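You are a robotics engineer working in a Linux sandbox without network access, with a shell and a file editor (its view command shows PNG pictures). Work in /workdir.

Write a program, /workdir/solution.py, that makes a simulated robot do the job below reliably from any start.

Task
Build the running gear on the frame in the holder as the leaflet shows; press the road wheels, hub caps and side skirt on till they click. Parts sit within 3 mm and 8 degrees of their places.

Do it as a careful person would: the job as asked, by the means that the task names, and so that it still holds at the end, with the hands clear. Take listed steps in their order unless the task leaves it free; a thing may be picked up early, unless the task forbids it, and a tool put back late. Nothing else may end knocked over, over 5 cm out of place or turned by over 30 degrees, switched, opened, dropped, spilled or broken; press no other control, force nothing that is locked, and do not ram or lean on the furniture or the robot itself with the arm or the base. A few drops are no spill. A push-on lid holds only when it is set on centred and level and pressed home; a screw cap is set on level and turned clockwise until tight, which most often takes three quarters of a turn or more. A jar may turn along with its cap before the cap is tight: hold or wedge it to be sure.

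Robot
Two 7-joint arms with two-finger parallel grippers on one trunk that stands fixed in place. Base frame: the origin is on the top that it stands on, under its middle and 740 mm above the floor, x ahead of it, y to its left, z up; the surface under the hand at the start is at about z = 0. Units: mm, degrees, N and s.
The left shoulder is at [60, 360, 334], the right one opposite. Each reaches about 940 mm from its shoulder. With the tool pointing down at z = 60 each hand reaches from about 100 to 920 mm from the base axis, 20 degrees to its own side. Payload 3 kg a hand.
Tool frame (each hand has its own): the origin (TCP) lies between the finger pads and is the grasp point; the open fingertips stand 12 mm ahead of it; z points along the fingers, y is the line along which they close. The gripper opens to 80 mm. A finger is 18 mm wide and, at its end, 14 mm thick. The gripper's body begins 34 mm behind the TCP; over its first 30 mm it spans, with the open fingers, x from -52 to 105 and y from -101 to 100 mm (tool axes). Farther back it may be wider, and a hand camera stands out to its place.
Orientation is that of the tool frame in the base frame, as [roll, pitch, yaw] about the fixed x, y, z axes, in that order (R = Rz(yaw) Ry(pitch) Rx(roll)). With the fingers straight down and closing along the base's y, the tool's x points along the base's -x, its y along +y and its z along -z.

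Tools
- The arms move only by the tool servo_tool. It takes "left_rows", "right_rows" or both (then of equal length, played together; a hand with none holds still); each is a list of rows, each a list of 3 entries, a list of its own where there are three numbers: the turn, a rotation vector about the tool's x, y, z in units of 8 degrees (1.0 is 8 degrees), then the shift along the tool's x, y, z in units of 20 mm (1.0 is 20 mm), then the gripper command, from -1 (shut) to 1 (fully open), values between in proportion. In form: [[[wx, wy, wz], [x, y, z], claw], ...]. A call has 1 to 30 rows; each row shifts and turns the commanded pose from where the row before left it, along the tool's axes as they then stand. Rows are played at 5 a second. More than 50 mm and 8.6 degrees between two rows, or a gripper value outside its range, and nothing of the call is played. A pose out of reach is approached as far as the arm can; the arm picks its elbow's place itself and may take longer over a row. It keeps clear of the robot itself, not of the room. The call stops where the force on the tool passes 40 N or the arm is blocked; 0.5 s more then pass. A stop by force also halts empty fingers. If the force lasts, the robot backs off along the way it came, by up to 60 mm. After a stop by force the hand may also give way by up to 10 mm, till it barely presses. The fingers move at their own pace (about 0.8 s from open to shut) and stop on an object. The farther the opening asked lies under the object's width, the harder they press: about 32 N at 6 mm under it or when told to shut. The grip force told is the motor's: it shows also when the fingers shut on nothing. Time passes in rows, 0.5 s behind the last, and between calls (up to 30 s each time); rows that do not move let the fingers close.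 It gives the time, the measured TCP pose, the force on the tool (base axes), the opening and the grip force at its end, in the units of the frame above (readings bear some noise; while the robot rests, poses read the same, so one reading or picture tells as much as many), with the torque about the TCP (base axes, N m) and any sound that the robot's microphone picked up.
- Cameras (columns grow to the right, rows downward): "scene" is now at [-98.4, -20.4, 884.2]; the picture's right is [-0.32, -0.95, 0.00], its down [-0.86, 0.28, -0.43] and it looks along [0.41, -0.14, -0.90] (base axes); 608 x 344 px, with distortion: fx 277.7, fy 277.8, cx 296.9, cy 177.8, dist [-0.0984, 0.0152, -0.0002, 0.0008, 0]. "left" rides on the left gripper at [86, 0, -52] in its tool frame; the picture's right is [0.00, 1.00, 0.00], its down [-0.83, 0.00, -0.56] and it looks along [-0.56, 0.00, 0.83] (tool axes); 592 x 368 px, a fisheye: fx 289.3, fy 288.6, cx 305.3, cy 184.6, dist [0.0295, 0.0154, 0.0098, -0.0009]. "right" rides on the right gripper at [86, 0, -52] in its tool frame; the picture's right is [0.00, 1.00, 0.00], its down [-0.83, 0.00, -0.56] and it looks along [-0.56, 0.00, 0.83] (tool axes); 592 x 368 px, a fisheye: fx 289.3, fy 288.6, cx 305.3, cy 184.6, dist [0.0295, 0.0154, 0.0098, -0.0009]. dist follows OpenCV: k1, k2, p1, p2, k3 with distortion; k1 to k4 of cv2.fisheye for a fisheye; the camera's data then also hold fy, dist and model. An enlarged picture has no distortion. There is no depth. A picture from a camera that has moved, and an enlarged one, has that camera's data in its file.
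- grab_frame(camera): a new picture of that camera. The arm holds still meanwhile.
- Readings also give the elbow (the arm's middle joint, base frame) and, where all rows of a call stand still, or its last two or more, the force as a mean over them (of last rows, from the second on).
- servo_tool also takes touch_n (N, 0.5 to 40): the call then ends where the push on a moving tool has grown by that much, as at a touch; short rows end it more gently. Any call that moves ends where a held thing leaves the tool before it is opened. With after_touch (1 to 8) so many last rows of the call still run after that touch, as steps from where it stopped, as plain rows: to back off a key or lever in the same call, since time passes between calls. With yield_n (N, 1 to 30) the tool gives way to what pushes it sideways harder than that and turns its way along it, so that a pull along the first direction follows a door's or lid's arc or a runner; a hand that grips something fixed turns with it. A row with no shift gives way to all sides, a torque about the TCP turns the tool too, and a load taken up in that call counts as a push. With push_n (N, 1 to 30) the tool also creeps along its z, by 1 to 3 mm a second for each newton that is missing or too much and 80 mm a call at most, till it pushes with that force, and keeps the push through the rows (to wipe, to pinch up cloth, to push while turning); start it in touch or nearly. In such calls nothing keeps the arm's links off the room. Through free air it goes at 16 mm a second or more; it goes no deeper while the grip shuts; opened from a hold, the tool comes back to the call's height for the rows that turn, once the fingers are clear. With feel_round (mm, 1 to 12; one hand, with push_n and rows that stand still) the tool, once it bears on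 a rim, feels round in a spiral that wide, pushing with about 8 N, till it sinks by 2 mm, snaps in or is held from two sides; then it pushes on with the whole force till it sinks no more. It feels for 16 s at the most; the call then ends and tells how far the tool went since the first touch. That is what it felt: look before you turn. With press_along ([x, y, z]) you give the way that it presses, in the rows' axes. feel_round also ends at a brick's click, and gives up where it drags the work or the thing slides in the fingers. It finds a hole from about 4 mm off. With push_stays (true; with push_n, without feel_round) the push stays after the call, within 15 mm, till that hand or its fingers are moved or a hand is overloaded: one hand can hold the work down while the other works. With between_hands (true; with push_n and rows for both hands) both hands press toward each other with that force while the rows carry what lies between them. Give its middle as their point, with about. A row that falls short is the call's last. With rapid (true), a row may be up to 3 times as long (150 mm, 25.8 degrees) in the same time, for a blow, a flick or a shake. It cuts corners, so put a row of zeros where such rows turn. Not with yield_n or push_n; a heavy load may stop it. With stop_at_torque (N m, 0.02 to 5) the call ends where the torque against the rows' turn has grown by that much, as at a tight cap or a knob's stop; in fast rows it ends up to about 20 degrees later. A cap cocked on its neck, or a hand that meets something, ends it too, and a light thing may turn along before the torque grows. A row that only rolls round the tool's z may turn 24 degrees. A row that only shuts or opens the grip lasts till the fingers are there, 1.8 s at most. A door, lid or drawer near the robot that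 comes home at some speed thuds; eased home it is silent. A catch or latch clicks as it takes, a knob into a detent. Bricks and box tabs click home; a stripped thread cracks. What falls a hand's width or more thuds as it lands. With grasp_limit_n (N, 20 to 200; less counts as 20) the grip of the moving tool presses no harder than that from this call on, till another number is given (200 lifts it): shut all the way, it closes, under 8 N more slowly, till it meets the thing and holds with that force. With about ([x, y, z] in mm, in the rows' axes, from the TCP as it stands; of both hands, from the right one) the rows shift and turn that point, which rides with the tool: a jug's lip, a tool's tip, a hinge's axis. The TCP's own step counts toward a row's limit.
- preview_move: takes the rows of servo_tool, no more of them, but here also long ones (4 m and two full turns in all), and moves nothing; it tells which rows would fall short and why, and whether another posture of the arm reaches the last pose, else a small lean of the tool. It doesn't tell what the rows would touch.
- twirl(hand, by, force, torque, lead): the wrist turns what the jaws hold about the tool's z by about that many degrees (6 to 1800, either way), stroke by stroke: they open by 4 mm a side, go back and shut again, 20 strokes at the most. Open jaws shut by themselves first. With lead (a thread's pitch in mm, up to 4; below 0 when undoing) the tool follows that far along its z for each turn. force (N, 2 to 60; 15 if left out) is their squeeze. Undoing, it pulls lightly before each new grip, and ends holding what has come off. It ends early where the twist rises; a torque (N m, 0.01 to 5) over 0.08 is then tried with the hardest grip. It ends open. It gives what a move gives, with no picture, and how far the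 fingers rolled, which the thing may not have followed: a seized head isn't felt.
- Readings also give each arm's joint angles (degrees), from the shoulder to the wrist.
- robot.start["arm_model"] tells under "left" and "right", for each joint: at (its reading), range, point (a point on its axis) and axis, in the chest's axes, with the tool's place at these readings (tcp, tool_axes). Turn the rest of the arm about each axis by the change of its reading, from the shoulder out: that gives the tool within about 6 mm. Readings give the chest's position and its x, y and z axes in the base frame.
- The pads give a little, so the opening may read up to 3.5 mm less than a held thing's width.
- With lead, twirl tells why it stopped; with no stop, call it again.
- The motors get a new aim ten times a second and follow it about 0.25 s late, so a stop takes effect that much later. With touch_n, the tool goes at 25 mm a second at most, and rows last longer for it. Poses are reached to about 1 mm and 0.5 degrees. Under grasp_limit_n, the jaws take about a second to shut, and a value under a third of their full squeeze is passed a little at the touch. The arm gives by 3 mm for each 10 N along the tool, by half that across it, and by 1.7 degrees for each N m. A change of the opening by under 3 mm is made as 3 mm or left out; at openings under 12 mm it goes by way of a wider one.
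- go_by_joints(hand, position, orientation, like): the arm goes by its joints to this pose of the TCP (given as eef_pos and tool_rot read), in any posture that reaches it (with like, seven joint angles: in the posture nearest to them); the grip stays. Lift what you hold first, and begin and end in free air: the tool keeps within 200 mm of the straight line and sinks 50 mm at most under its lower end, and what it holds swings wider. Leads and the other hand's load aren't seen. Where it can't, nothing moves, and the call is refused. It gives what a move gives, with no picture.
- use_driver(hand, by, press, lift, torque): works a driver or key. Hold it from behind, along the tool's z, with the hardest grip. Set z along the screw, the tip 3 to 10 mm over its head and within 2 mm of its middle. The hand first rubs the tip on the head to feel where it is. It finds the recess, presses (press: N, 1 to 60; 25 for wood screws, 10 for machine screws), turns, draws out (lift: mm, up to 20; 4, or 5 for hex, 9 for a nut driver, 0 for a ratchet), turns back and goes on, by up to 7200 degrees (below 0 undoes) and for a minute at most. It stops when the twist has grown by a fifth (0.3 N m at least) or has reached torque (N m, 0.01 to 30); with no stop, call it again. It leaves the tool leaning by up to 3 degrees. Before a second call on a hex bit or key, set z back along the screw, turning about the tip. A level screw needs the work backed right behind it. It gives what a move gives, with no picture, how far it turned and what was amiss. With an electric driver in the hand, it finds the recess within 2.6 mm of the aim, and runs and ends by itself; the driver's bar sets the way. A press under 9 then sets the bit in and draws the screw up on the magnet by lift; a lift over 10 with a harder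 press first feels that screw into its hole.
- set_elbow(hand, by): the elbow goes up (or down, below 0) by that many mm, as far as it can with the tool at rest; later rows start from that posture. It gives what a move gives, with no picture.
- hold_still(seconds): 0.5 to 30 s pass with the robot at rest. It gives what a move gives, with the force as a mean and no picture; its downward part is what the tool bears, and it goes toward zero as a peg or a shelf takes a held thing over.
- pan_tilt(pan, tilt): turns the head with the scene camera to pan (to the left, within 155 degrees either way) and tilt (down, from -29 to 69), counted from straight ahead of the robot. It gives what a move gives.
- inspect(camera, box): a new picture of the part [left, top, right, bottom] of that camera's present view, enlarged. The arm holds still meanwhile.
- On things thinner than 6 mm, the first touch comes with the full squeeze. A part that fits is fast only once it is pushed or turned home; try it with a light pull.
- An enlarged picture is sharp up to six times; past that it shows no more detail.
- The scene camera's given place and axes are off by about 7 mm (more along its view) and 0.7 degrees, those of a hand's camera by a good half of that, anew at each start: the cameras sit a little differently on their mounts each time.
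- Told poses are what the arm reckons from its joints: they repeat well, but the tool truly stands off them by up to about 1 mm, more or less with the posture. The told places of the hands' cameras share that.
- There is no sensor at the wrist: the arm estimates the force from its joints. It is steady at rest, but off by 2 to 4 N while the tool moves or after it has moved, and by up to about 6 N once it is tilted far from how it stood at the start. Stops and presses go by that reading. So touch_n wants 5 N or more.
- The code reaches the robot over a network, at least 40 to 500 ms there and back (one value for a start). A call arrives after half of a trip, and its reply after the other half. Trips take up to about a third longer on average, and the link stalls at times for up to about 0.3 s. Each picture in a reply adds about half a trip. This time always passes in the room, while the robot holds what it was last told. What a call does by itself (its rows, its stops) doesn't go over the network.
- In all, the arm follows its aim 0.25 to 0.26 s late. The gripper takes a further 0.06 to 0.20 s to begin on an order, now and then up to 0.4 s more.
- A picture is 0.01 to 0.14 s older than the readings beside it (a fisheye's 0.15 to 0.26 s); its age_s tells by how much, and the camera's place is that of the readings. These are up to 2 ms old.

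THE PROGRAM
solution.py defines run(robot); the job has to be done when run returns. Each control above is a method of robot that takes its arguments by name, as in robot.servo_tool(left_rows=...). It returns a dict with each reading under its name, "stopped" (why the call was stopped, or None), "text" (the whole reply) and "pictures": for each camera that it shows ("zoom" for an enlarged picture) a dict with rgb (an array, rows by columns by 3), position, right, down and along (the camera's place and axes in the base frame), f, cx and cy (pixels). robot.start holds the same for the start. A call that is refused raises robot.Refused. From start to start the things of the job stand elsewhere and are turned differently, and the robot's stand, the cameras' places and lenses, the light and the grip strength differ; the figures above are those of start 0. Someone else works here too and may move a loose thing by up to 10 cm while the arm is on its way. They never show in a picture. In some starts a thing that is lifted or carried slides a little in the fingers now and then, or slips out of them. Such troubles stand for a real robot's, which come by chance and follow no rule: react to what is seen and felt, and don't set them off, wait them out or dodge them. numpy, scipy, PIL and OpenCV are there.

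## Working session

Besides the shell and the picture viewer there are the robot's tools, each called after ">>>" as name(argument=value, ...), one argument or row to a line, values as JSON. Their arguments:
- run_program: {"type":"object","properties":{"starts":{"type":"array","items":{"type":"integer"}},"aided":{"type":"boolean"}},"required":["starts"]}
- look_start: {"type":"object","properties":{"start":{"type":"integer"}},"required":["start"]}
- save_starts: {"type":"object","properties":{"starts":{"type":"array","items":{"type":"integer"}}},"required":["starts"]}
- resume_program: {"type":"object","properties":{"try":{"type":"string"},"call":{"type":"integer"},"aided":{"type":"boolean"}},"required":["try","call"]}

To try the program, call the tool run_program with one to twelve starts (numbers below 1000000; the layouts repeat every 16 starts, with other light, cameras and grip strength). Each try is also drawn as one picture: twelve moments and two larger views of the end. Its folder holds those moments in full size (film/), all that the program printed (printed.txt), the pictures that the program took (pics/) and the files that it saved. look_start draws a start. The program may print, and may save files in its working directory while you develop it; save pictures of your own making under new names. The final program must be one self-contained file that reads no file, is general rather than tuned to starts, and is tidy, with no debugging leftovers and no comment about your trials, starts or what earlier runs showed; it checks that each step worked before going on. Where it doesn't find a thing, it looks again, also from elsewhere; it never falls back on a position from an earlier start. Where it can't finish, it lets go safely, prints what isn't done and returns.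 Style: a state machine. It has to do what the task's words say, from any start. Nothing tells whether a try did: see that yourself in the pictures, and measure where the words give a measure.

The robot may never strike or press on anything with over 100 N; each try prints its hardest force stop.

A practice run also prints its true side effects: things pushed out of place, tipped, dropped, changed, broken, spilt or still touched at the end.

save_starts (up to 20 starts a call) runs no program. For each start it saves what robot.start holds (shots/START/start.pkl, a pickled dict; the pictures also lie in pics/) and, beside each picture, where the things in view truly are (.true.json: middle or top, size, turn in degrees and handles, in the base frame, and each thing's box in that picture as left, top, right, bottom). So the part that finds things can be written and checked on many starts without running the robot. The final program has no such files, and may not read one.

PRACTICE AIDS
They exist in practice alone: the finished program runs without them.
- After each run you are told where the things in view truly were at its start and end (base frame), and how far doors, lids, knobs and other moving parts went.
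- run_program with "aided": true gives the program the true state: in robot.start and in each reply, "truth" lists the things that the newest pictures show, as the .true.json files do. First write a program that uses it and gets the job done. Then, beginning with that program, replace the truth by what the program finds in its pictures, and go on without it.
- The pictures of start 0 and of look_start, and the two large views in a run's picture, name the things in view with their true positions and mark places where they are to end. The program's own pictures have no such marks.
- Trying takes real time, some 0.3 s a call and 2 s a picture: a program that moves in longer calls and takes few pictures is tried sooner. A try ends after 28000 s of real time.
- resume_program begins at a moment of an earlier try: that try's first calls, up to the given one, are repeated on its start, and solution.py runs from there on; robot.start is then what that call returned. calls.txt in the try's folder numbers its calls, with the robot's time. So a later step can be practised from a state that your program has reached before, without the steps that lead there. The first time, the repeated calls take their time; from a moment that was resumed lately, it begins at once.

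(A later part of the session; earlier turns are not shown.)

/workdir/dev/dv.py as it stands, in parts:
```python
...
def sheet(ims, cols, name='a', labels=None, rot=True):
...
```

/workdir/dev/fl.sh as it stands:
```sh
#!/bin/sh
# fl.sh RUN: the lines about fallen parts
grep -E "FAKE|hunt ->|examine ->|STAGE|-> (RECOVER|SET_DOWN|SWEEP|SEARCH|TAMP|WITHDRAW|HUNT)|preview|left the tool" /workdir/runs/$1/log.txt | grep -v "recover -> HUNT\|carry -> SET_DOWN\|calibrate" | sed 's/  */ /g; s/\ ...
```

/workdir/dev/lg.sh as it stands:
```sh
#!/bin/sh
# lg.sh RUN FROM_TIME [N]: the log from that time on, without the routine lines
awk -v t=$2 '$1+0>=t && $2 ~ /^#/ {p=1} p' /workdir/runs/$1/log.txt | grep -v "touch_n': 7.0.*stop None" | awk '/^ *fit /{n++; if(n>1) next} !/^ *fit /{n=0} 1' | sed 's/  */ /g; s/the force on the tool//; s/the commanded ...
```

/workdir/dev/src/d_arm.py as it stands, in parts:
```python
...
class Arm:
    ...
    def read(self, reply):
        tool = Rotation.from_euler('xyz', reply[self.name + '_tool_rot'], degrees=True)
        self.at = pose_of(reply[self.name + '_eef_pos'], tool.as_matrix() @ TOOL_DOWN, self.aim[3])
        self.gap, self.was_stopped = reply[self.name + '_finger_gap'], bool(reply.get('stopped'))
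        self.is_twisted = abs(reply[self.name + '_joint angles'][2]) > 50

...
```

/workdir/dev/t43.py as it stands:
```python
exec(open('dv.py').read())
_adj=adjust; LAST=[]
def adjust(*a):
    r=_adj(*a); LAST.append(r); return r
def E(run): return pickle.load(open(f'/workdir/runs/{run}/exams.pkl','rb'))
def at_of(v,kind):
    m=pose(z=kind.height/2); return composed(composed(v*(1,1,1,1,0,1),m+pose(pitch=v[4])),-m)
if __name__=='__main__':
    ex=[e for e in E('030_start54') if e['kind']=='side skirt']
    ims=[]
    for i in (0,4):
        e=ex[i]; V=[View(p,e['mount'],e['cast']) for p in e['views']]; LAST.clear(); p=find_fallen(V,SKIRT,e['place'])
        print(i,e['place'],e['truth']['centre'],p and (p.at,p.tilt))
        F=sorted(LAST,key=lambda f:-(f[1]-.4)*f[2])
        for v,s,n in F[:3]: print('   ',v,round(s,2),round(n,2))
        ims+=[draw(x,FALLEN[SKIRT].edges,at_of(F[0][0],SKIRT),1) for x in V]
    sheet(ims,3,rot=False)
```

>>> run_program(
  starts=[48,52,53,55,57,58],
  aided=true,
)

```text
start 48: the program ran to its end; ended at 1213 s after 600 calls; force stops 1, the hardest at 40 N; side effects: none; picture: runs/031_start48/film.png
truly, at the start (base frame, mm): smooth idler middle [336.0, 248.0, 14.0], turned -92.0 degrees; toothed sprocket middle [428.0, -461.0, 14.0], turned -76.0 degrees; moulded track middle [244.0, -63.0, 11.0], turned 88.0 degrees; big road wheel middle [213.0, 180.0, 14.0], turned -92.0 degrees; big road wheel middle [293.0, 177.0, 14.0], turned -92.0 degrees; big road wheel middle [373.0, 175.0, 14.0], turned -92.0 degrees; big road wheel middle [294.0, -419.0, 14.0], turned -76.0 degrees; big road wheel middle [372.0, -400.0, 14.0], turned -76.0 degrees; big road wheel middle [450.0, -381.0, 14.0],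 turned -76.0 degrees; hub cap middle [350.0, -480.0, 11.0], turned -76.0 degrees; side skirt middle [487.0, -78.0, 6.0], turned -83.0 degrees; leaflet middle [643.0, -85.0, 133.0], turned -89.0 degrees; track side frame middle [380.0, -110.0, 25.0], turned -90.0 degrees; blue kitting tray middle [294.0, 213.0, 7.0], turned -92.0 degrees; blue kitting tray middle [381.0, -435.0, 7.0], turned -76.0 degrees
truly, at the end (base frame, mm): smooth idler middle [381.0, 28.0, 23.0], turned -89.0 degrees; toothed sprocket middle [381.0, -249.0, 23.0], turned -80.0 degrees; moulded track middle [374.0, -112.0, 23.0], turned -90.0 degrees; big road wheel middle [369.0, -170.0, 23.0], turned -92.0 degrees; big road wheel middle [369.0, -50.0, 23.0], turned -96.0 degrees; big road wheel middle [369.0, -90.0, 23.0], turned -92.0 degrees; big road wheel middle [369.0, -210.0, 23.0], turned -107.0 degrees; big road wheel middle [369.0, -10.0, 23.0], turned -60.0 degrees; big road wheel middle [369.0, -130.0, 23.0], turned -76.0 degrees; hub cap middle [381.0, -249.0, 37.0], turned -93.0 degrees; hub cap middle [381.0, 29.0, 37.0], turned -75.0 degrees; side skirt middle [400.0, -111.0, 38.0], turned 90.0 degrees; blue kitting tray middle [381.0, -435.0, 7.0], turned -76.0 degrees
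The running gear is complete.

start 52: the program ran to its end; ended at 821 s after 443 calls; force stops 0; side effects: none; picture: runs/031_start52/film.png
truly, at the start (base frame, mm): smooth idler middle [317.0, 344.0, 14.0], turned -70.0 degrees; toothed sprocket middle [482.0, -399.0, 14.0], turned -96.0 degrees; moulded track middle [199.0, -12.0, 10.0], turned 113.0 degrees; big road wheel middle [230.0, 235.0, 14.0], turned -70.0 degrees; big road wheel middle [305.0, 263.0, 14.0], turned -70.0 degrees; big road wheel middle [380.0, 291.0, 14.0], turned -70.0 degrees; big road wheel middle [370.0, -316.0, 14.0], turned -96.0 degrees; big road wheel middle [450.0, -324.0, 14.0], turned -96.0 degrees; big road wheel middle [529.0, -332.0, 14.0], turned -96.0 degrees; hub cap middle [242.0, 316.0, 11.0], turned -70.0 degrees; hub cap middle [402.0, -391.0, 11.0], turned -96.0 degrees; side skirt middle [497.0, 62.0, 6.0], turned -95.0 degrees; leaflet middle [648.0, -10.0, 133.0], turned -90.0 degrees; blue kitting tray middle [292.0, 297.0, 7.0], turned -70.0 degrees; track side frame middle [380.0, -10.0, 25.0], turned -90.0 degrees; red tape gun middle [158.0, 704.0, 29.0], turned 10.0 degrees
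truly, at the end (base frame, mm): smooth idler middle [382.0, 129.0, 23.0], turned -70.0 degrees; toothed sprocket middle [381.0, -149.0, 23.0], turned -96.0 degrees; moulded track middle [375.0, -11.0, 23.0], turned -90.0 degrees; big road wheel middle [369.0, 90.0, 23.0], turned -56.0 degrees; big road wheel middle [369.0, -70.0, 23.0], turned -70.0 degrees; big road wheel middle [369.0, -110.0, 23.0], turned -30.0 degrees; big road wheel middle [369.0, 10.0, 23.0], turned -103.0 degrees; big road wheel middle [369.0, 50.0, 23.0], turned -97.0 degrees; big road wheel middle [369.0, -30.0, 23.0], turned -96.0 degrees; hub cap middle [381.0, -149.0, 37.0], turned -114.0 degrees; hub cap middle [381.0, 129.0, 37.0], turned -97.0 degrees; side skirt middle [400.0, -10.0, 38.0], turned -90.0 degrees; blue kitting tray middle [446.0, -360.0, 7.0], turned -96.0 degrees
The running gear is complete.

start 53: the program ran to its end; ended at 550 s after 381 calls; force stops 0; side effects: none; picture: runs/031_start53/film.png
truly, at the start (base frame, mm): smooth idler middle [444.0, 389.0, 14.0], turned -92.0 degrees; toothed sprocket middle [364.0, -421.0, 14.0], turned -120.0 degrees; moulded track middle [231.0, -29.0, 11.0], turned -76.0 degrees; big road wheel middle [322.0, 321.0, 14.0], turned -92.0 degrees; big road wheel middle [402.0, 318.0, 14.0], turned -92.0 degrees; big road wheel middle [482.0, 315.0, 14.0], turned -92.0 degrees; big road wheel middle [296.0, -298.0, 14.0], turned -120.0 degrees; big road wheel middle [365.0, -338.0, 14.0], turned -120.0 degrees; big road wheel middle [435.0, -379.0, 14.0], turned -120.0 degrees; hub cap middle [364.0, 392.0, 11.0], turned -92.0 degrees; hub cap middle [295.0, -381.0, 11.0], turned -120.0 degrees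; side skirt middle [464.0, -3.0, 6.0], turned -84.0 degrees; leaflet middle [644.0, -6.0, 133.0], turned -91.0 degrees; blue kitting tray middle [403.0, 354.0, 7.0], turned -92.0 degrees; track side frame middle [380.0, -10.0, 25.0], turned -90.0 degrees; red tape gun middle [158.0, 704.0, 29.0], turned 10.0 degrees
truly, at the end (base frame, mm): smooth idler middle [381.0, 129.0, 23.0], turned -120.0 degrees; toothed sprocket middle [381.0, -149.0, 23.0], turned -124.0 degrees; moulded track middle [375.0, -9.0, 23.0], turned -90.0 degrees; big road wheel middle [369.0, -110.0, 23.0], turned -108.0 degrees; big road wheel middle [369.0, 50.0, 23.0], turned -92.0 degrees; big road wheel middle [369.0, 90.0, 23.0], turned -96.0 degrees; big road wheel middle [369.0, -70.0, 23.0], turned -120.0 degrees; big road wheel middle [369.0, 10.0, 23.0], turned -137.0 degrees; big road wheel middle [369.0, -30.0, 23.0], turned -120.0 degrees; hub cap middle [381.0, 129.0, 37.0], turned -93.0 degrees; hub cap middle [381.0, -149.0, 37.0], turned -140.0 degrees; side skirt middle [400.0, -10.0, 38.0], turned -90.0 degrees; blue kitting tray middle [403.0, 354.0, 7.0], turned -92.0 degrees; blue kitting tray middle [347.0, -370.0, 7.0], turned -120.0 degrees
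The running gear is complete.

start 55: the program ran to its end; ended at 717 s after 434 calls; force stops 1, the hardest at 40 N; side effects: none; picture: runs/031_start55/film.png
truly, at the start (base frame, mm): smooth idler middle [537.0, 396.0, 14.0], turned -99.0 degrees; toothed sprocket middle [336.0, -332.0, 14.0], turned -98.0 degrees; moulded track middle [238.0, -9.0, 11.0], turned 104.0 degrees; big road wheel middle [408.0, 344.0, 14.0], turned -99.0 degrees; big road wheel middle [487.0, 331.0, 14.0], turned -99.0 degrees; big road wheel middle [566.0, 319.0, 14.0], turned -99.0 degrees; big road wheel middle [226.0, -245.0, 14.0], turned -98.0 degrees; big road wheel middle [305.0, -255.0, 14.0], turned -98.0 degrees; big road wheel middle [385.0, -266.0, 14.0], turned -98.0 degrees; hub cap middle [458.0, 409.0, 11.0], turned -99.0 degrees; side skirt middle [484.0, 39.0, 6.0], turned -83.0 degrees; leaflet middle [639.0, -16.0, 133.0], turned -90.0 degrees; track side frame middle [380.0, 40.0, 25.0], turned -90.0 degrees; blue kitting tray middle [492.0, 367.0, 7.0], turned -99.0 degrees
truly, at the end (base frame, mm): smooth idler middle [381.0, 179.0, 23.0], turned -99.0 degrees; toothed sprocket middle [381.0, -99.0, 23.0], turned -96.0 degrees; moulded track middle [373.0, 40.0, 23.0], turned -90.0 degrees; big road wheel middle [369.0, 60.0, 23.0], turned -99.0 degrees; big road wheel middle [369.0, 100.0, 23.0], turned -99.0 degrees; big road wheel middle [369.0, 140.0, 23.0], turned -92.0 degrees; big road wheel middle [369.0, -60.0, 23.0], turned -98.0 degrees; big road wheel middle [369.0, -20.0, 23.0], turned -98.0 degrees; big road wheel middle [369.0, 20.0, 23.0], turned -98.0 degrees; hub cap middle [381.0, 179.0, 37.0],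 turned -105.0 degrees; hub cap middle [381.0, -99.0, 37.0], turned -71.0 degrees; side skirt middle [400.0, 40.0, 38.0], turned -90.0 degrees
The running gear is complete.

start 57: the program ran to its end; ended at 778 s after 464 calls; force stops 3, the hardest at 40 N; side effects: none; picture: runs/031_start57/film.png
truly, at the start (base frame, mm): smooth idler middle [357.0, 362.0, 14.0], turned -69.0 degrees; toothed sprocket middle [408.0, -406.0, 14.0], turned -92.0 degrees; moulded track middle [230.0, -55.0, 11.0], turned -92.0 degrees; big road wheel middle [271.0, 251.0, 14.0], turned -69.0 degrees; big road wheel middle [346.0, 280.0, 14.0], turned -69.0 degrees; big road wheel middle [420.0, 309.0, 14.0], turned -69.0 degrees; big road wheel middle [291.0, -330.0, 14.0], turned -92.0 degrees; big road wheel middle [371.0, -333.0, 14.0], turned -92.0 degrees; big road wheel middle [451.0, -335.0, 14.0], turned -92.0 degrees; hub cap middle [282.0, 332.0, 11.0], turned -69.0 degrees; hub cap middle [328.0, -403.0, 11.0], turned -92.0 degrees; side skirt middle [495.0, 37.0, 6.0], turned 88.0 degrees; leaflet middle [650.0, -41.0, 133.0], turned -90.0 degrees; blue kitting tray middle [332.0, 313.0, 7.0], turned -69.0 degrees; track side frame middle [380.0, -10.0, 25.0], turned -90.0 degrees
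truly, at the end (base frame, mm): smooth idler middle [381.0, 128.0, 23.0], turned -69.0 degrees; toothed sprocket middle [381.0, -149.0, 23.0], turned -96.0 degrees; moulded track middle [374.0, -11.0, 23.0], turned -90.0 degrees; big road wheel middle [369.0, -71.0, 23.0], turned -72.0 degrees; big road wheel middle [369.0, 89.0, 23.0], turned -69.0 degrees; big road wheel middle [369.0, 49.0, 23.0], turned -69.0 degrees; big road wheel middle [369.0, -111.0, 23.0], turned -108.0 degrees; big road wheel middle [369.0, 9.0, 23.0], turned -92.0 degrees; big road wheel middle [369.0, -31.0, 23.0], turned -92.0 degrees; hub cap middle [381.0, 128.0, 37.0], turned -73.0 degrees; hub cap middle [381.0, -150.0, 37.0], turned -122.0 degrees; side skirt middle [399.0, -11.0, 37.0], turned 90.0 degrees; blue kitting tray middle [370.0, -369.0, 7.0], turned -92.0 degrees
The running gear is complete.

start 58: the program ran to its end; ended at 803 s after 441 calls; force stops 2, the hardest at 51 N; side effects: none; picture: runs/031_start58/film.png
truly, at the start (base frame, mm): smooth idler middle [437.0, 356.0, 14.0], turned -100.0 degrees; toothed sprocket middle [315.0, -369.0, 14.0], turned -93.0 degrees; moulded track middle [120.0, 72.0, 9.0], turned 85.0 degrees; big road wheel middle [306.0, 307.0, 14.0], turned -100.0 degrees; big road wheel middle [385.0, 292.0, 14.0], turned -100.0 degrees; big road wheel middle [463.0, 277.0, 14.0], turned -100.0 degrees; big road wheel middle [199.0, -290.0, 14.0], turned -93.0 degrees; big road wheel middle [279.0, -295.0, 14.0], turned -93.0 degrees; big road wheel middle [359.0, -300.0, 14.0], turned -93.0 degrees; hub cap middle [359.0, 370.0, 11.0], turned -100.0 degrees; side skirt middle [427.0, -96.0, 6.0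], turned 104.0 degrees; leaflet middle [597.0, -30.0, 133.0], turned -92.0 degrees; blue kitting tray middle [391.0, 327.0, 7.0], turned -100.0 degrees; track side frame middle [330.0, -10.0, 25.0], turned -90.0 degrees
truly, at the end (base frame, mm): smooth idler middle [331.0, 128.0, 23.0], turned -101.0 degrees; toothed sprocket middle [331.0, -150.0, 23.0], turned -96.0 degrees; moulded track middle [324.0, -10.0, 23.0], turned 90.0 degrees; big road wheel middle [319.0, -71.0, 23.0], turned -103.0 degrees; big road wheel middle [319.0, 49.0, 23.0], turned -104.0 degrees; big road wheel middle [319.0, 89.0, 23.0], turned -87.0 degrees; big road wheel middle [319.0, -111.0, 23.0], turned -81.0 degrees; big road wheel middle [319.0, -31.0, 23.0], turned -94.0 degrees; big road wheel middle [319.0, 9.0, 23.0], turned -94.0 degrees; hub cap middle [331.0, 128.0, 37.0], turned -104.0 degrees; hub cap middle [331.0, -150.0, 37.0], turned -34.0 degrees; side skirt middle [359.0, -9.0, 46.0], turned -93.0 degrees; blue kitting tray middle [391.0, 327.0, 7.0], turned -100.0 degrees
Not done: side skirt
```

```bash
cd /workdir; for s in 58 57 48; do echo == $s; dev/fl.sh 031_start$s 190 | head -48; done
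```

```text
== 58
 251 #150-153 choose -> APPROACH road wheel 6 STAGE left part [199 -289 6 0 ] start [201 -287 21 -120 -12 0 ] open 48 room 6 end [204 -208 17 -90 -12 0 ] tilt 0>0
 257 #155-156 choose -> GRASP road wheel 6 STAGE left part [199 -289 6 0 ] start [200 -286 21 -120 -12 0 ] open 48 room 6 end [204 -208 17 -90 -12 0 ] tilt 0>0
 FAKE tumble track from [134 118 83 90 0 0 ]
 466 #291-296 hunt -> EXAMINE [151 12 2 -45 ] [121 -20 2 -45 ] [193 54 2 -45 ] [120 71 2 175.3]
 FAKE truth [157 14 1] yaw 136 tilt 179
 481 #296-303 examine -> CHOOSE track [156 13 1 -44 -0 0.5] tilt 0
 528 #328-329 choose -> APPROACH side skirt STAGE right part [426 -97 2 194 ] start [426 -97 16 104 0 -4 ] open 50 room 2 end [199 -70 15 115 0 0 ] tilt 0>0
 533 #331-332 choose -> GRASP side skirt STAGE right part [426 -97 2 194 ] start [426 -97 16 104 0 -4 ] open 50 room 3 end [199 -70 15 115 0 0 ] tilt 0>0
 FAKE tumble side skirt from [361 6 83 -90 0 0 ]
 589 #362-367 hunt -> EXAMINE [382 -8 2 -3 ] [382 21 2 -3 ] [379 -38 2 -3 ] [199 -70 2 204.9]
 FAKE truth [359 -9 41.5] yaw -3 tilt 0
 602 #367-374 examine -> EXAMINE 
 FAKE truth [359 -9 41.5] yaw -3 tilt 0
 637 #374-383 examine -> EXAMINE 
 FAKE truth [359 -9 41.5] yaw -3 tilt 0
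 672 #383-392 examine -> EXAMINE 
 FAKE truth [359 -9 41.5] yaw -3 tilt 0
 702 #392-399 examine -> EXAMINE 
 702 #399-399 examine -> SEARCH 
 734 #407-407 choose -> SEARCH side skirt DRAG right part [380 -14 2 -3.1] start [388 -14 23 176 0 0 ] open 80 room 3 end [428 -14 23 180 0 0 ] tilt 0>0
 749 #415-415 choose -> SEARCH side skirt DRAG right part [380 -14 2 -3.1] start [388 -14 23 176 0 0 ] open 80 room 3 end [428 -14 23 180 0 0 ] tilt 0>0
 765 #423-423 choose -> SEARCH side skirt DRAG right part [380 -14 2 -3.1] start [388 -14 23 176 0 0 ] open 80 room 3 end [428 -14 23 180 0 0 ] tilt 0>0
 780 #431-431 choose -> SEARCH side skirt DRAG right part [380 -14 2 -3.1] start [388 -14 23 176 0 0 ] open 80 room 3 end [428 -14 23 180 0 0 ] tilt 0>0
 796 #439-439 choose -> SEARCH side skirt DRAG right part [380 -14 2 -3.1] start [388 -14 23 176 0 0 ] open 80 room 3 end [428 -14 23 180 0 0 ] tilt 0>0
== 57
 369 #235-236 choose -> APPROACH rear hub cap STAGE right part [327 -404 5 0 ] start [328 -406 21 120 -12 0 ] open 31 room 12 end [379 -412 21 90 -12 0 ] tilt 0>0
 376 #238-239 choose -> GRASP rear hub cap STAGE right part [327 -404 5 0 ] start [328 -406 21 120 -12 0 ] open 31 room 12 end [379 -412 21 90 -12 0 ] tilt 0>0
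 FAKE tumble track from [245 -97 83 90 0 0 ]
 469 #290-295 hunt -> EXAMINE [220 -41 2 -3 ] [217 -86 2 -3 ] [214 -134 2 -3 ] [229 -54 2 -1.7]
 FAKE truth [226 -43 2] yaw -3 tilt 0
 483 #295-302 examine -> CHOOSE track [225 -43 1 -2 -0 -0 ] tilt 0
 557 #344-345 choose -> APPROACH side skirt STAGE left part [481 37 2 180 ] start [481 13 16 -90 0 4 ] open 50 room 7 end [239 28 15 -115 0 0 ] tilt 0>0
 562 #347-348 choose -> GRASP side skirt STAGE left part [479 37 2 179.8] start [479 13 16 -90 0 4 ] open 50 room 6 end [239 28 15 -115 0 0 ] tilt 0>0
 #358 {} pos [253 28 82.5] F [2 1 -0.7] gap 0 heard None stop stopped in row 9 (left hand): the held thing left the tool; the commanded pose is now the measured one
 577 #357-358 carry -> RECOVER at [253 28 82 -113 -0 0.4] gap 0 tw 1
 585 #360-365 hunt -> EXAMINE [280 63 2 -12 ] [286 90 2 -12 ] [274 36 2 -12 ] [479 37 2 179.8]
 FAKE truth [283 64 1.5] yaw 169 tilt 180
 598 #365-372 examine -> CHOOSE side skirt [282 63 0 -10 -0 0 ] tilt 0
 FAKE tumble side skirt from [344 29 83 -90 0 0 ]
 640 #385-390 hunt -> EXAMINE [316 12 2 0 ] [316 -17 2 0 ] [316 42 2 0 ] [282 63 0 -10.7]
 FAKE truth [317 13 5.5] yaw 180 tilt 168
 653 #390-397 examine -> CHOOSE side skirt [317 13 4 -0 -0 0.2] tilt -13
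 728 #432-435 check -> TAMP at [399 380 450 -90 0 0.1] gap 42 tw 0
 752 #446-449 check -> TAMP at [399 380 449 -89 0 -0.1] gap 49 tw 0
 777 #463-464 inspect -> WITHDRAW at [399 379 450 -90 0 0 ] gap 49 tw 0
== 48
 275 #161-162 choose -> APPROACH road wheel 6 STAGE right part [292 -418 6 0 ] start [295 -421 22 135 -20 0 ] open 48 room 9 end [407 -387 22 135 -20 0 ] tilt 0>0
 282 #164-165 choose -> GRASP road wheel 6 STAGE right part [292 -418 6 0 ] start [295 -421 22 135 -20 0 ] open 48 room 9 end [407 -387 22 135 -20 0 ] tilt 0>0
 FAKE tumble track from [321 -74 83 -90 0 0 ]
 519 #315-320 hunt -> EXAMINE [313 -128 2 3 ] [373 -106 13 0 ] [316 -173 2 3 ] [244 -61 2 178.3]
 FAKE truth [317 -132 8] yaw 3 tilt 14
 532 #320-327 examine -> CHOOSE track [316 -131 8 3 -0 -0.5] tilt -12
 FAKE tumble side skirt from [419 -113 83 90 0 0 ]
 652 #390-395 hunt -> EXAMINE [448 -95 2 3 ] [451 -125 2 3 ] [448 -65 2 3 ] [473 -77 2 1.4]
 FAKE truth [453 -95 1.5] yaw 1 tilt 180
 665 #395-402 examine -> EXAMINE 
 FAKE truth [453 -95 1.5] yaw 1 tilt 180
 696 #402-409 examine -> EXAMINE 
 FAKE truth [453 -95 1.5] yaw 1 tilt 180
 727 #409-416 examine -> CHOOSE side skirt [421 -74 17 180 -0 0.1] tilt -76
 727 #416-417 choose -> APPROACH side skirt STAGE right part [421 -74 17 180 ] start [421 -74 46 90 0 4 ] open 50 room 3 end [240 -75 39 65 0 -25 ] tilt -76>51
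 755 #418-422 grasp -> RECOVER at [420 -74 46 90 0 3.9] gap 0 tw 0
 762 #424-429 hunt -> EXAMINE [448 -95 2 3 ] [451 -125 2 3 ] [448 -65 2 3 ] [421 -74 17 180 ]
 FAKE truth [453 -95 1.5] yaw 1 tilt 180
 776 #429-436 examine -> EXAMINE 
 FAKE truth [453 -95 1.5] yaw 1 tilt 180
 806 #436-443 examine -> EXAMINE 
 FAKE truth [453 -95 1.5] yaw 1 tilt 180
 835 #443-450 examine -> CHOOSE side skirt [420 -95 16 0 0 -0.1] tilt 74
 860 #450-453 choose -> APPROACH side skirt STAGE left part [420 -95 16 0 ] start [420 -95 45 -90 -0 -4 ] open 50 room 2 end [259 -109 38 -90 0 25 ] tilt 74>49
 871 #454-459 grasp -> RECOVER at [420 -95 45 -89 0 -3.6] gap 0 tw 0
 879 #461-466 hunt -> EXAMINE [448 -95 2 3 ] [451 -125 2 3 ] [448 -65 2 3 ] [420 -95 16 0 ]
 FAKE truth [453 -95 1.5] yaw 1 tilt 180
 892 #466-473 examine -> EXAMINE 
 FAKE truth [453 -95 1.5] yaw 1 tilt 180
 923 #473-480 examine -> EXAMINE 
 FAKE truth [453 -95 1.5] yaw 1 tilt 180
 954 #480-487 examine -> CHOOSE side skirt [420 -74 17 180 -0 -0 ] tilt -74
 976 #487-490 choose -> APPROACH side skirt STAGE left part [420 -74 17 180 ] start [420 -74 45 -90 0 -4 ] open 50 room 3 end [240 -83 38 -65 0 25 ] tilt -74>49
 987 #491-496 grasp -> RECOVER at [420 -73 46 -90 0 -3.8] gap 0 tw 0
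 995 #498-503 hunt -> EXAMINE [448 -95 2 3 ] [451 -125 2 3 ] [448 -65 2 3 ] [420 -74 17 180 ]
 FAKE truth [453 -95 1.5] yaw 1 tilt 180
1008 #503-510 examine -> EXAMINE 
 FAKE truth [453 -95 1.5] yaw 1 tilt 180
1038 #510-517 examine -> CHOOSE side skirt [452 -94 0 180 0 0.1] tilt 0
1089 #526-529 choose -> APPROACH side skirt STAGE left part [470 -94 2 180 ] start [470 -94 16 -90 0 4 ] open 40 room 6 end [249 -79 15 -115 0 0 ] tilt 0>0
1094 #531-532 choose -> GRASP side skirt STAGE left part [470 -95 2 179.9] start [470 -95 16 -90 0 4 ] open 40 room 6 end [249 -109 15 -65 0 0 ] tilt 0>0
1159 #568-571 check -> TAMP at [399 380 450 -89 -0 0 ] gap 42 tw 0
1186 #582-585 check -> TAMP at [399 380 450 -90 -0 0.2] gap 50 tw 0
1212 #599-600 inspect -> WITHDRAW at [399 379 449 -90 0 0 ] gap 49 tw 0
```

```bash
cd /workdir; grep -H "passed its limit\|blocked" runs/031_*/log.txt | sed 's/  */ /g' | cut -c1-200; ls runs/031_start58 runs/031_start58/film
```

```text
runs/031_start48/log.txt: #576 {} pos [403.4 -39.5 54. ] F [ 0.3 -1.6 -0.4] gap 0.0 heard None stop stopped in row 2 (left hand): the force on the tool passed its limit at 40 N (the readings are from 
runs/031_start55/log.txt: #326 {'touch_n': 7.0} pos [329.2 43.6 24.4] F [0.4 0.1 0.3] gap 80.0 heard None stop stopped in row 14 (left hand): the force on the tool passed its limit at 40 N (the readin
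runs/031_start57/log.txt: #440 {} pos [405.4 61.2 54.4] F [ 3.6 -0.5 2.1] gap 0.2 heard None stop stopped in row 2 (left hand): the force on the tool passed its limit at 40 N (the readings are from af
runs/031_start57/log.txt: #444 {} pos [404.1 -83.9 54.3] F [-0.4 1. 2. ] gap 0.2 heard None stop stopped in row 2 (left hand): the force on the tool passed its limit at 40 N (the readings are from aft
runs/031_start57/log.txt: #454 {} pos [404.1 62. 54.3] F [ 1.6 -0.4 -1.6] gap 0.0 heard None stop stopped in row 2 (left hand): the force on the tool passed its limit at 40 N (the readings are from af
runs/031_start58/log.txt: #285 {} pos [147.5 113.6 81. ] F [ 3.7 -4.8 0.2] gap 74.4 heard None stop stopped in row 14 (right hand): the force on the tool passed its limit at 46 N (the readings are fro
runs/031_start58/log.txt: #286 {} pos [160.3 104.5 80.5] F [ 6.4 -6.5 0.3] gap 74.4 heard None stop stopped in row 4 (right hand): the force on the tool passed its limit at 51 N (the readings are from
runs/031_start58:
cal.pkl
calls.txt
exams.pkl
film
film.png
log.txt
pics
printed.txt
solution.py

runs/031_start58/film:
00_0s.png
01_23s.png
02_70s.png
03_94s.png
04_139s.png
05_175s.png
06_249s.png
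07_311s.png
08_435s.png
09_547s.png
10_734s.png
11_803s.png
```

```bash
cd /workdir/dev; cat > t46.py <<'EOF'
exec(open('t43.py').read().split("if __name__")[0])
ims=[]
for run,k in (('031_start57',1),('031_start48',1),('031_start58',1)):
    e=E(run)[k]; print(run,e['kind'],e['truth']['centre'],e['truth']['tilt'])
    for p in e['views']: ims.append(p['rgb'].copy())
sheet(ims,3,rot=False)
EOF
python3 t46.py; ./lg.sh 031_start57 700 40; sed -n 436,446p ../runs/031_start57/calls.txt | cut -c1-260
```

```text
031_start57 side skirt [283.0, 64.0, 6.0] 180
031_start48 side skirt [453.0, -95.0, 6.0] 180
031_start58 side skirt [359.0, -9.0, 46.0] 0
 708.1 #417-425 align -> INSERT at [399.1 5.6 57.8 -90.2 -0.1 -0.1] gap 33.3 tw 0 part-seat [-0.8 -0.2 10.4]
 #426 {'touch_n': 9} pos [399.6 5.8 54.3] F [ 1. 2.1 -0.5] gap 33.3 heard None stop row 4 (left hand):  changed by as much as was asked; 
 #427 {'push_n': 10, 'feel_round': 3} pos [399. 5.8 46.9] F [ 2.5 -1.5 -0.2] gap 33.3 heard None stop row 8 (left hand): it sank and bears again, or is held from two sides; 
 716.4 #425-427 insert -> PRESS at [399. 5.8 46.9 -90.1 -0.2 0.4] gap 33.3 tw 0 part-seat [-0.8 -0.1 -0.5]
 #428 {'push_n': 25} pos [399.1 5.7 46.8] F [-5.1 5.6 24.3] gap 33.3 heard None stop None
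 719.9 #427-429 press -> RELEASE at [399. 5.8 46.7 -90.1 -0.2 0.5] gap 33.3 tw 0 part-seat [-0.7 -0.1 -0.6]
 724.3 #429-432 release -> CHECK at [399.2 6.3 84. -90.1 -0.2 0.4] gap 42.2 tw 0
 fit side skirt guess [399.6 -10.3 33. -0. 0. 0. ] -> [398.46, -10.62, 33.23, -0.06, 0.0, 0.0] sup 0.99 inview 1.00
 728.7 #432-435 check -> TAMP at [399.9 380.3 450.2 -90.1 0.1 0.1] gap 42.2 tw 0
 #438 {'touch_n': 7.0} pos [403.5 61.8 54.2] F [2. 1.1 0.6] gap 0.0 heard None stop row 4 (left hand):  changed by as much as was asked; 
 #439 {'push_n': 25} pos [403.9 61.5 54.1] F [-2.1 4.3 24.6] gap 0.0 heard None stop None
 #440 {} pos [405.4 61.2 54.4] F [ 3.6 -0.5 2.1] gap 0.2 heard None stop row 2 (left hand):  passed its limit at 40 N (the readings are from after the 
 #442 {'touch_n': 7.0} pos [403.6 -83.8 54.3] F [0.4 1.8 0.2] gap 0.0 heard None stop row 4 (left hand):  changed by as much as was asked; 
 #443 {'push_n': 25} pos [403.8 -83.9 54.2] F [-6.3 8.9 26.2] gap 0.2 heard None stop None
 #444 {} pos [404.1 -83.9 54.3] F [-0.4 1. 2. ] gap 0.2 heard None stop row 2 (left hand):  passed its limit at 40 N (the readings are from after the 
 748.0 #435-446 tamp -> CHECK at [404. -83.7 84.8 -90.2 0.1 0.2] gap 49.6 tw 0
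 fit side skirt guess [399.6 -10.3 33. -0. 0. 0. ] -> [398.94, -11.34, 33.1, -0.05, 0.0, 0.0] sup 0.68 inview 1.00
 752.4 #446-449 check -> TAMP at [399.6 380.1 449.8 -89.7 0. -0.1] gap 49.6 tw 0
 #452 {'touch_n': 7.0} pos [403.5 62.2 54.1] F [0.9 1.2 0.6] gap 0.0 heard None stop row 4 (left hand):  changed by as much as was asked; 
 #453 {'push_n': 25} pos [403.8 62.2 54. ] F [-5.5 6.7 24.9] gap 0.0 heard None stop None
 #454 {} pos [404.1 62. 54.3] F [ 1.6 -0.4 -1.6] gap 0.0 heard None stop row 2 (left hand):  passed its limit at 40 N (the readings are from after the 
 #456 {'touch_n': 7.0} pos [404.1 -82.1 54.1] F [-0.4 0.6 1.1] gap 0.0 heard None stop row 4 (left hand):  changed by as much as was asked; 
 #457 {'push_n': 25} pos [403.9 -82.1 54. ] F [-4.1 8.2 22.4] gap 0.2 heard None stop None
 773.0 #449-460 tamp -> CHECK at [403.8 -82. 83.1 -90.1 0. 0. ] gap 49.6 tw 0
 fit side skirt guess [399.6 -10.3 33. -0. 0. 0. ] -> [398.76, -11.37, 33.19, -0.05, 0.0, 0.0] sup 1.00 inview 1.00
 777.4 #460-463 check -> CHOOSE at [399.6 379.8 450.5 -90. 0.1 0. ] gap 49.6 tw 0
 777.4 #463-463 choose -> INSPECT SEAT left part [287. 13.3 2. -0.1] start [287. 28.3 15.5 -90.1 0. 0. ] open 44 room 6.3 end [399.7 4.7 46.5 -90. 0. 0. ] tilt 0>0
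 fit road wheel guess [368.7 9.7 15. -0. 0. 0. ] -> [368.22, 9.0, 15.25, -0.05, 0.0, 0.0] sup 1.00 inview 1.00
 777.4 #463-464 inspect -> WITHDRAW at [399.6 379.8 450.5 -90. 0.1 0. ] gap 49.6 tw 0
 777.4 #464-464 withdraw -> END at [399.6 379.8 450.5 -90. 0.1 0. ] gap 49.6 tw 0
436 730.4 s servo_tool
437 734.0 s servo_tool
438 735.7 s servo_tool
439 737.9 s servo_tool
440 738.9 s servo_tool
441 741.1 s servo_tool
442 742.8 s servo_tool
443 745.0 s servo_tool
444 746.0 s servo_tool
445 746.8 s servo_tool
446 748.0 s servo_tool
```

View /workdir/pics/a.png

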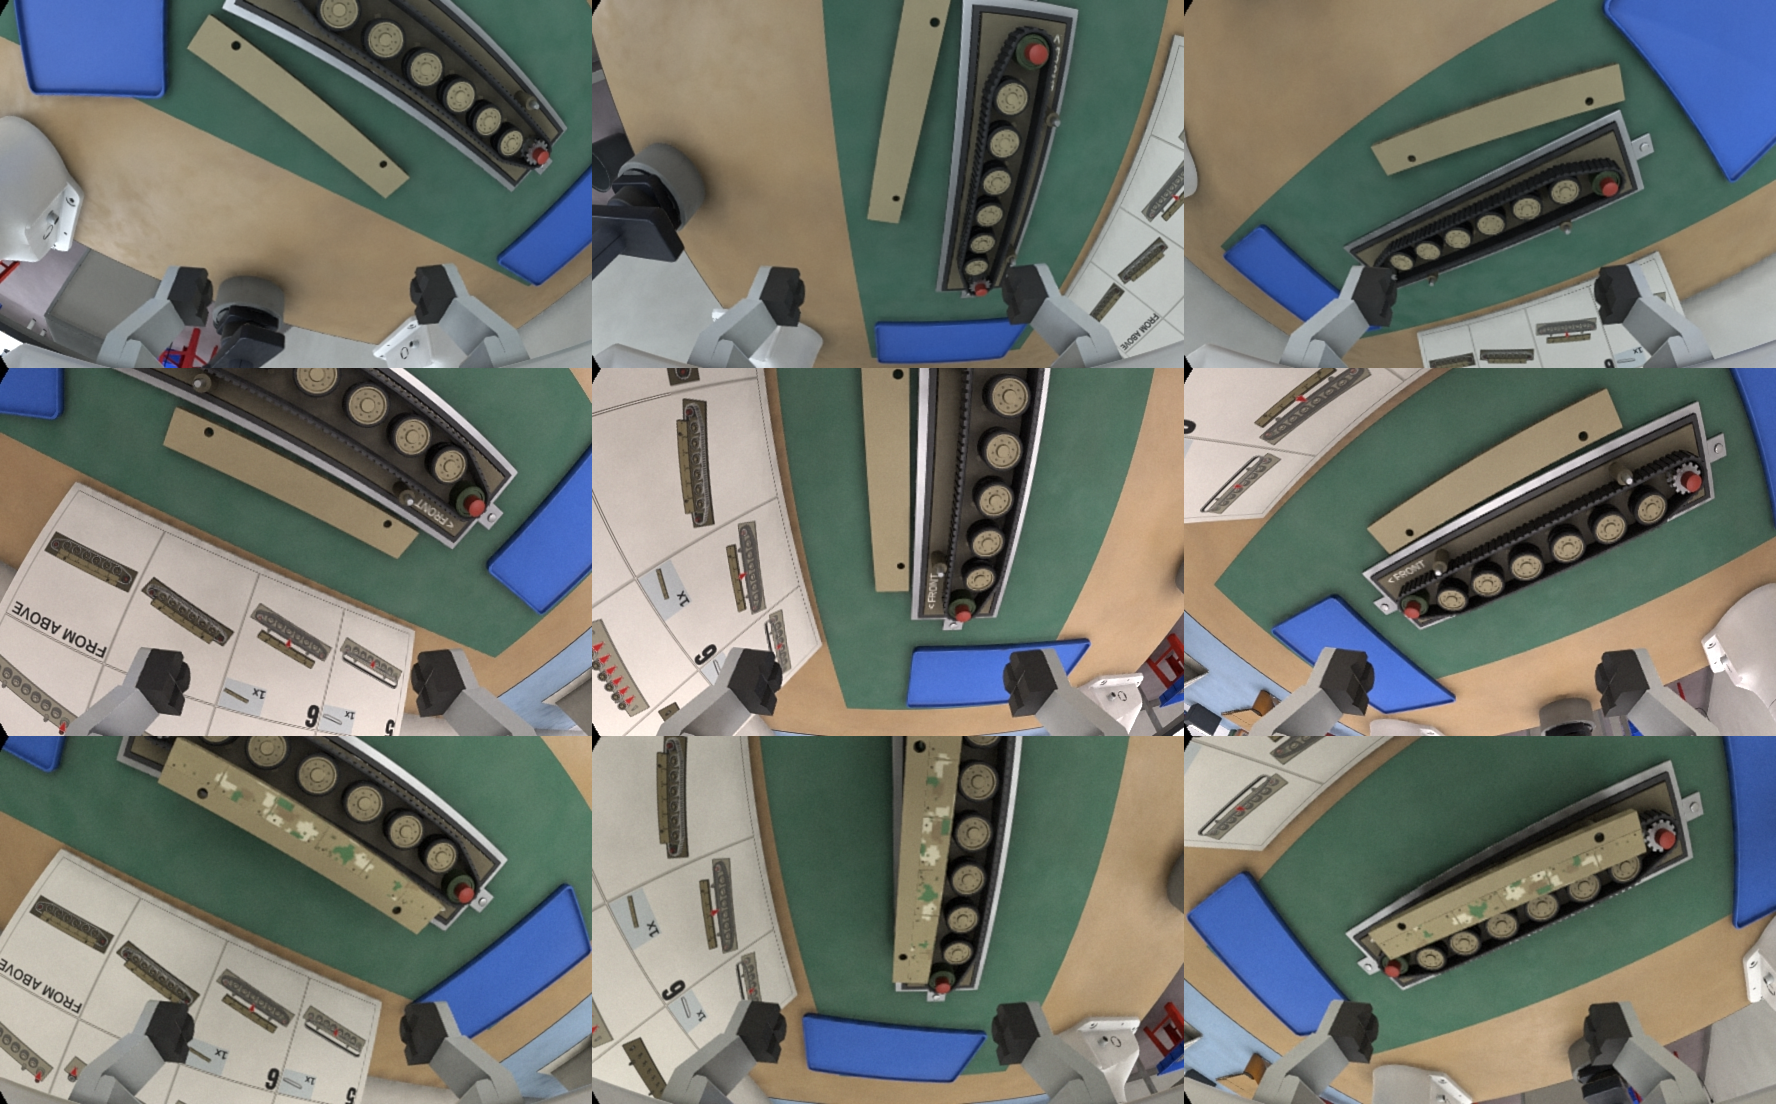

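```bash
cd /workdir/dev; cat > t46.py <<'EOF'
exec(open('t43.py').read().split("if __name__")[0])
ims=[]
for run,k in (('031_start58',0),('031_start57',0)):
    e=E(run)[k]; print(run,e['kind'],e['truth'])
    for p in e['views'][:2]: ims.append(cv2.resize((255*(p['rgb']/255.)**.5).astype(np.uint8),None,fx=1.4,fy=1.4,interpolation=cv2.INTER_CUBIC))
sheet(ims,2,rot=False)
EOF
python3 t46.py; ls ../runs/031_start58/pics | grep png | tail -62 | head -30 | tr '\n' ' '; grep -n "align -> INSERT" ../runs/031_start58/log.txt | tail -1 | cut -c1-100
```

```text
031_start58 track {'name': 'moulded track', 'centre': [157.0, 14.0, 10.0], 'size': [317.0, 53.0, 18.0], 'yaw': 46.0, 'tilt': 179, 'foot_top_z': [0.0, 21.0]}
031_start57 track {'name': 'moulded track', 'centre': [226.0, -43.0, 11.0], 'size': [317.0, 53.0, 18.0], 'yaw': -93.0, 'tilt': 0, 'foot_top_z': [2.0, 20.0]}
233_zoom.png 246_left.png 249_left.png 257_zoom.png 266_left.png 270_left.png 278_zoom.png 287_left.png 290_left.png 299_zoom.png 310_left.png 317_right.png 334_zoom.png 335_zoom.png 336_zoom.png 338_left.png 340_left.png 342_left.png 343_left.png 353_left.png 370_zoom.png 373_right.png 392_left.png 409_zoom.png 410_zoom.png 411_zoom.png 413_right.png 415_right.png 417_right.png 418_right.png 228: 513.9 #311-319 align -> INSERT at [323.9  45.2  55.9 -90.    0.2  -0.2] gap 52.5 tw 0 part-seat
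```

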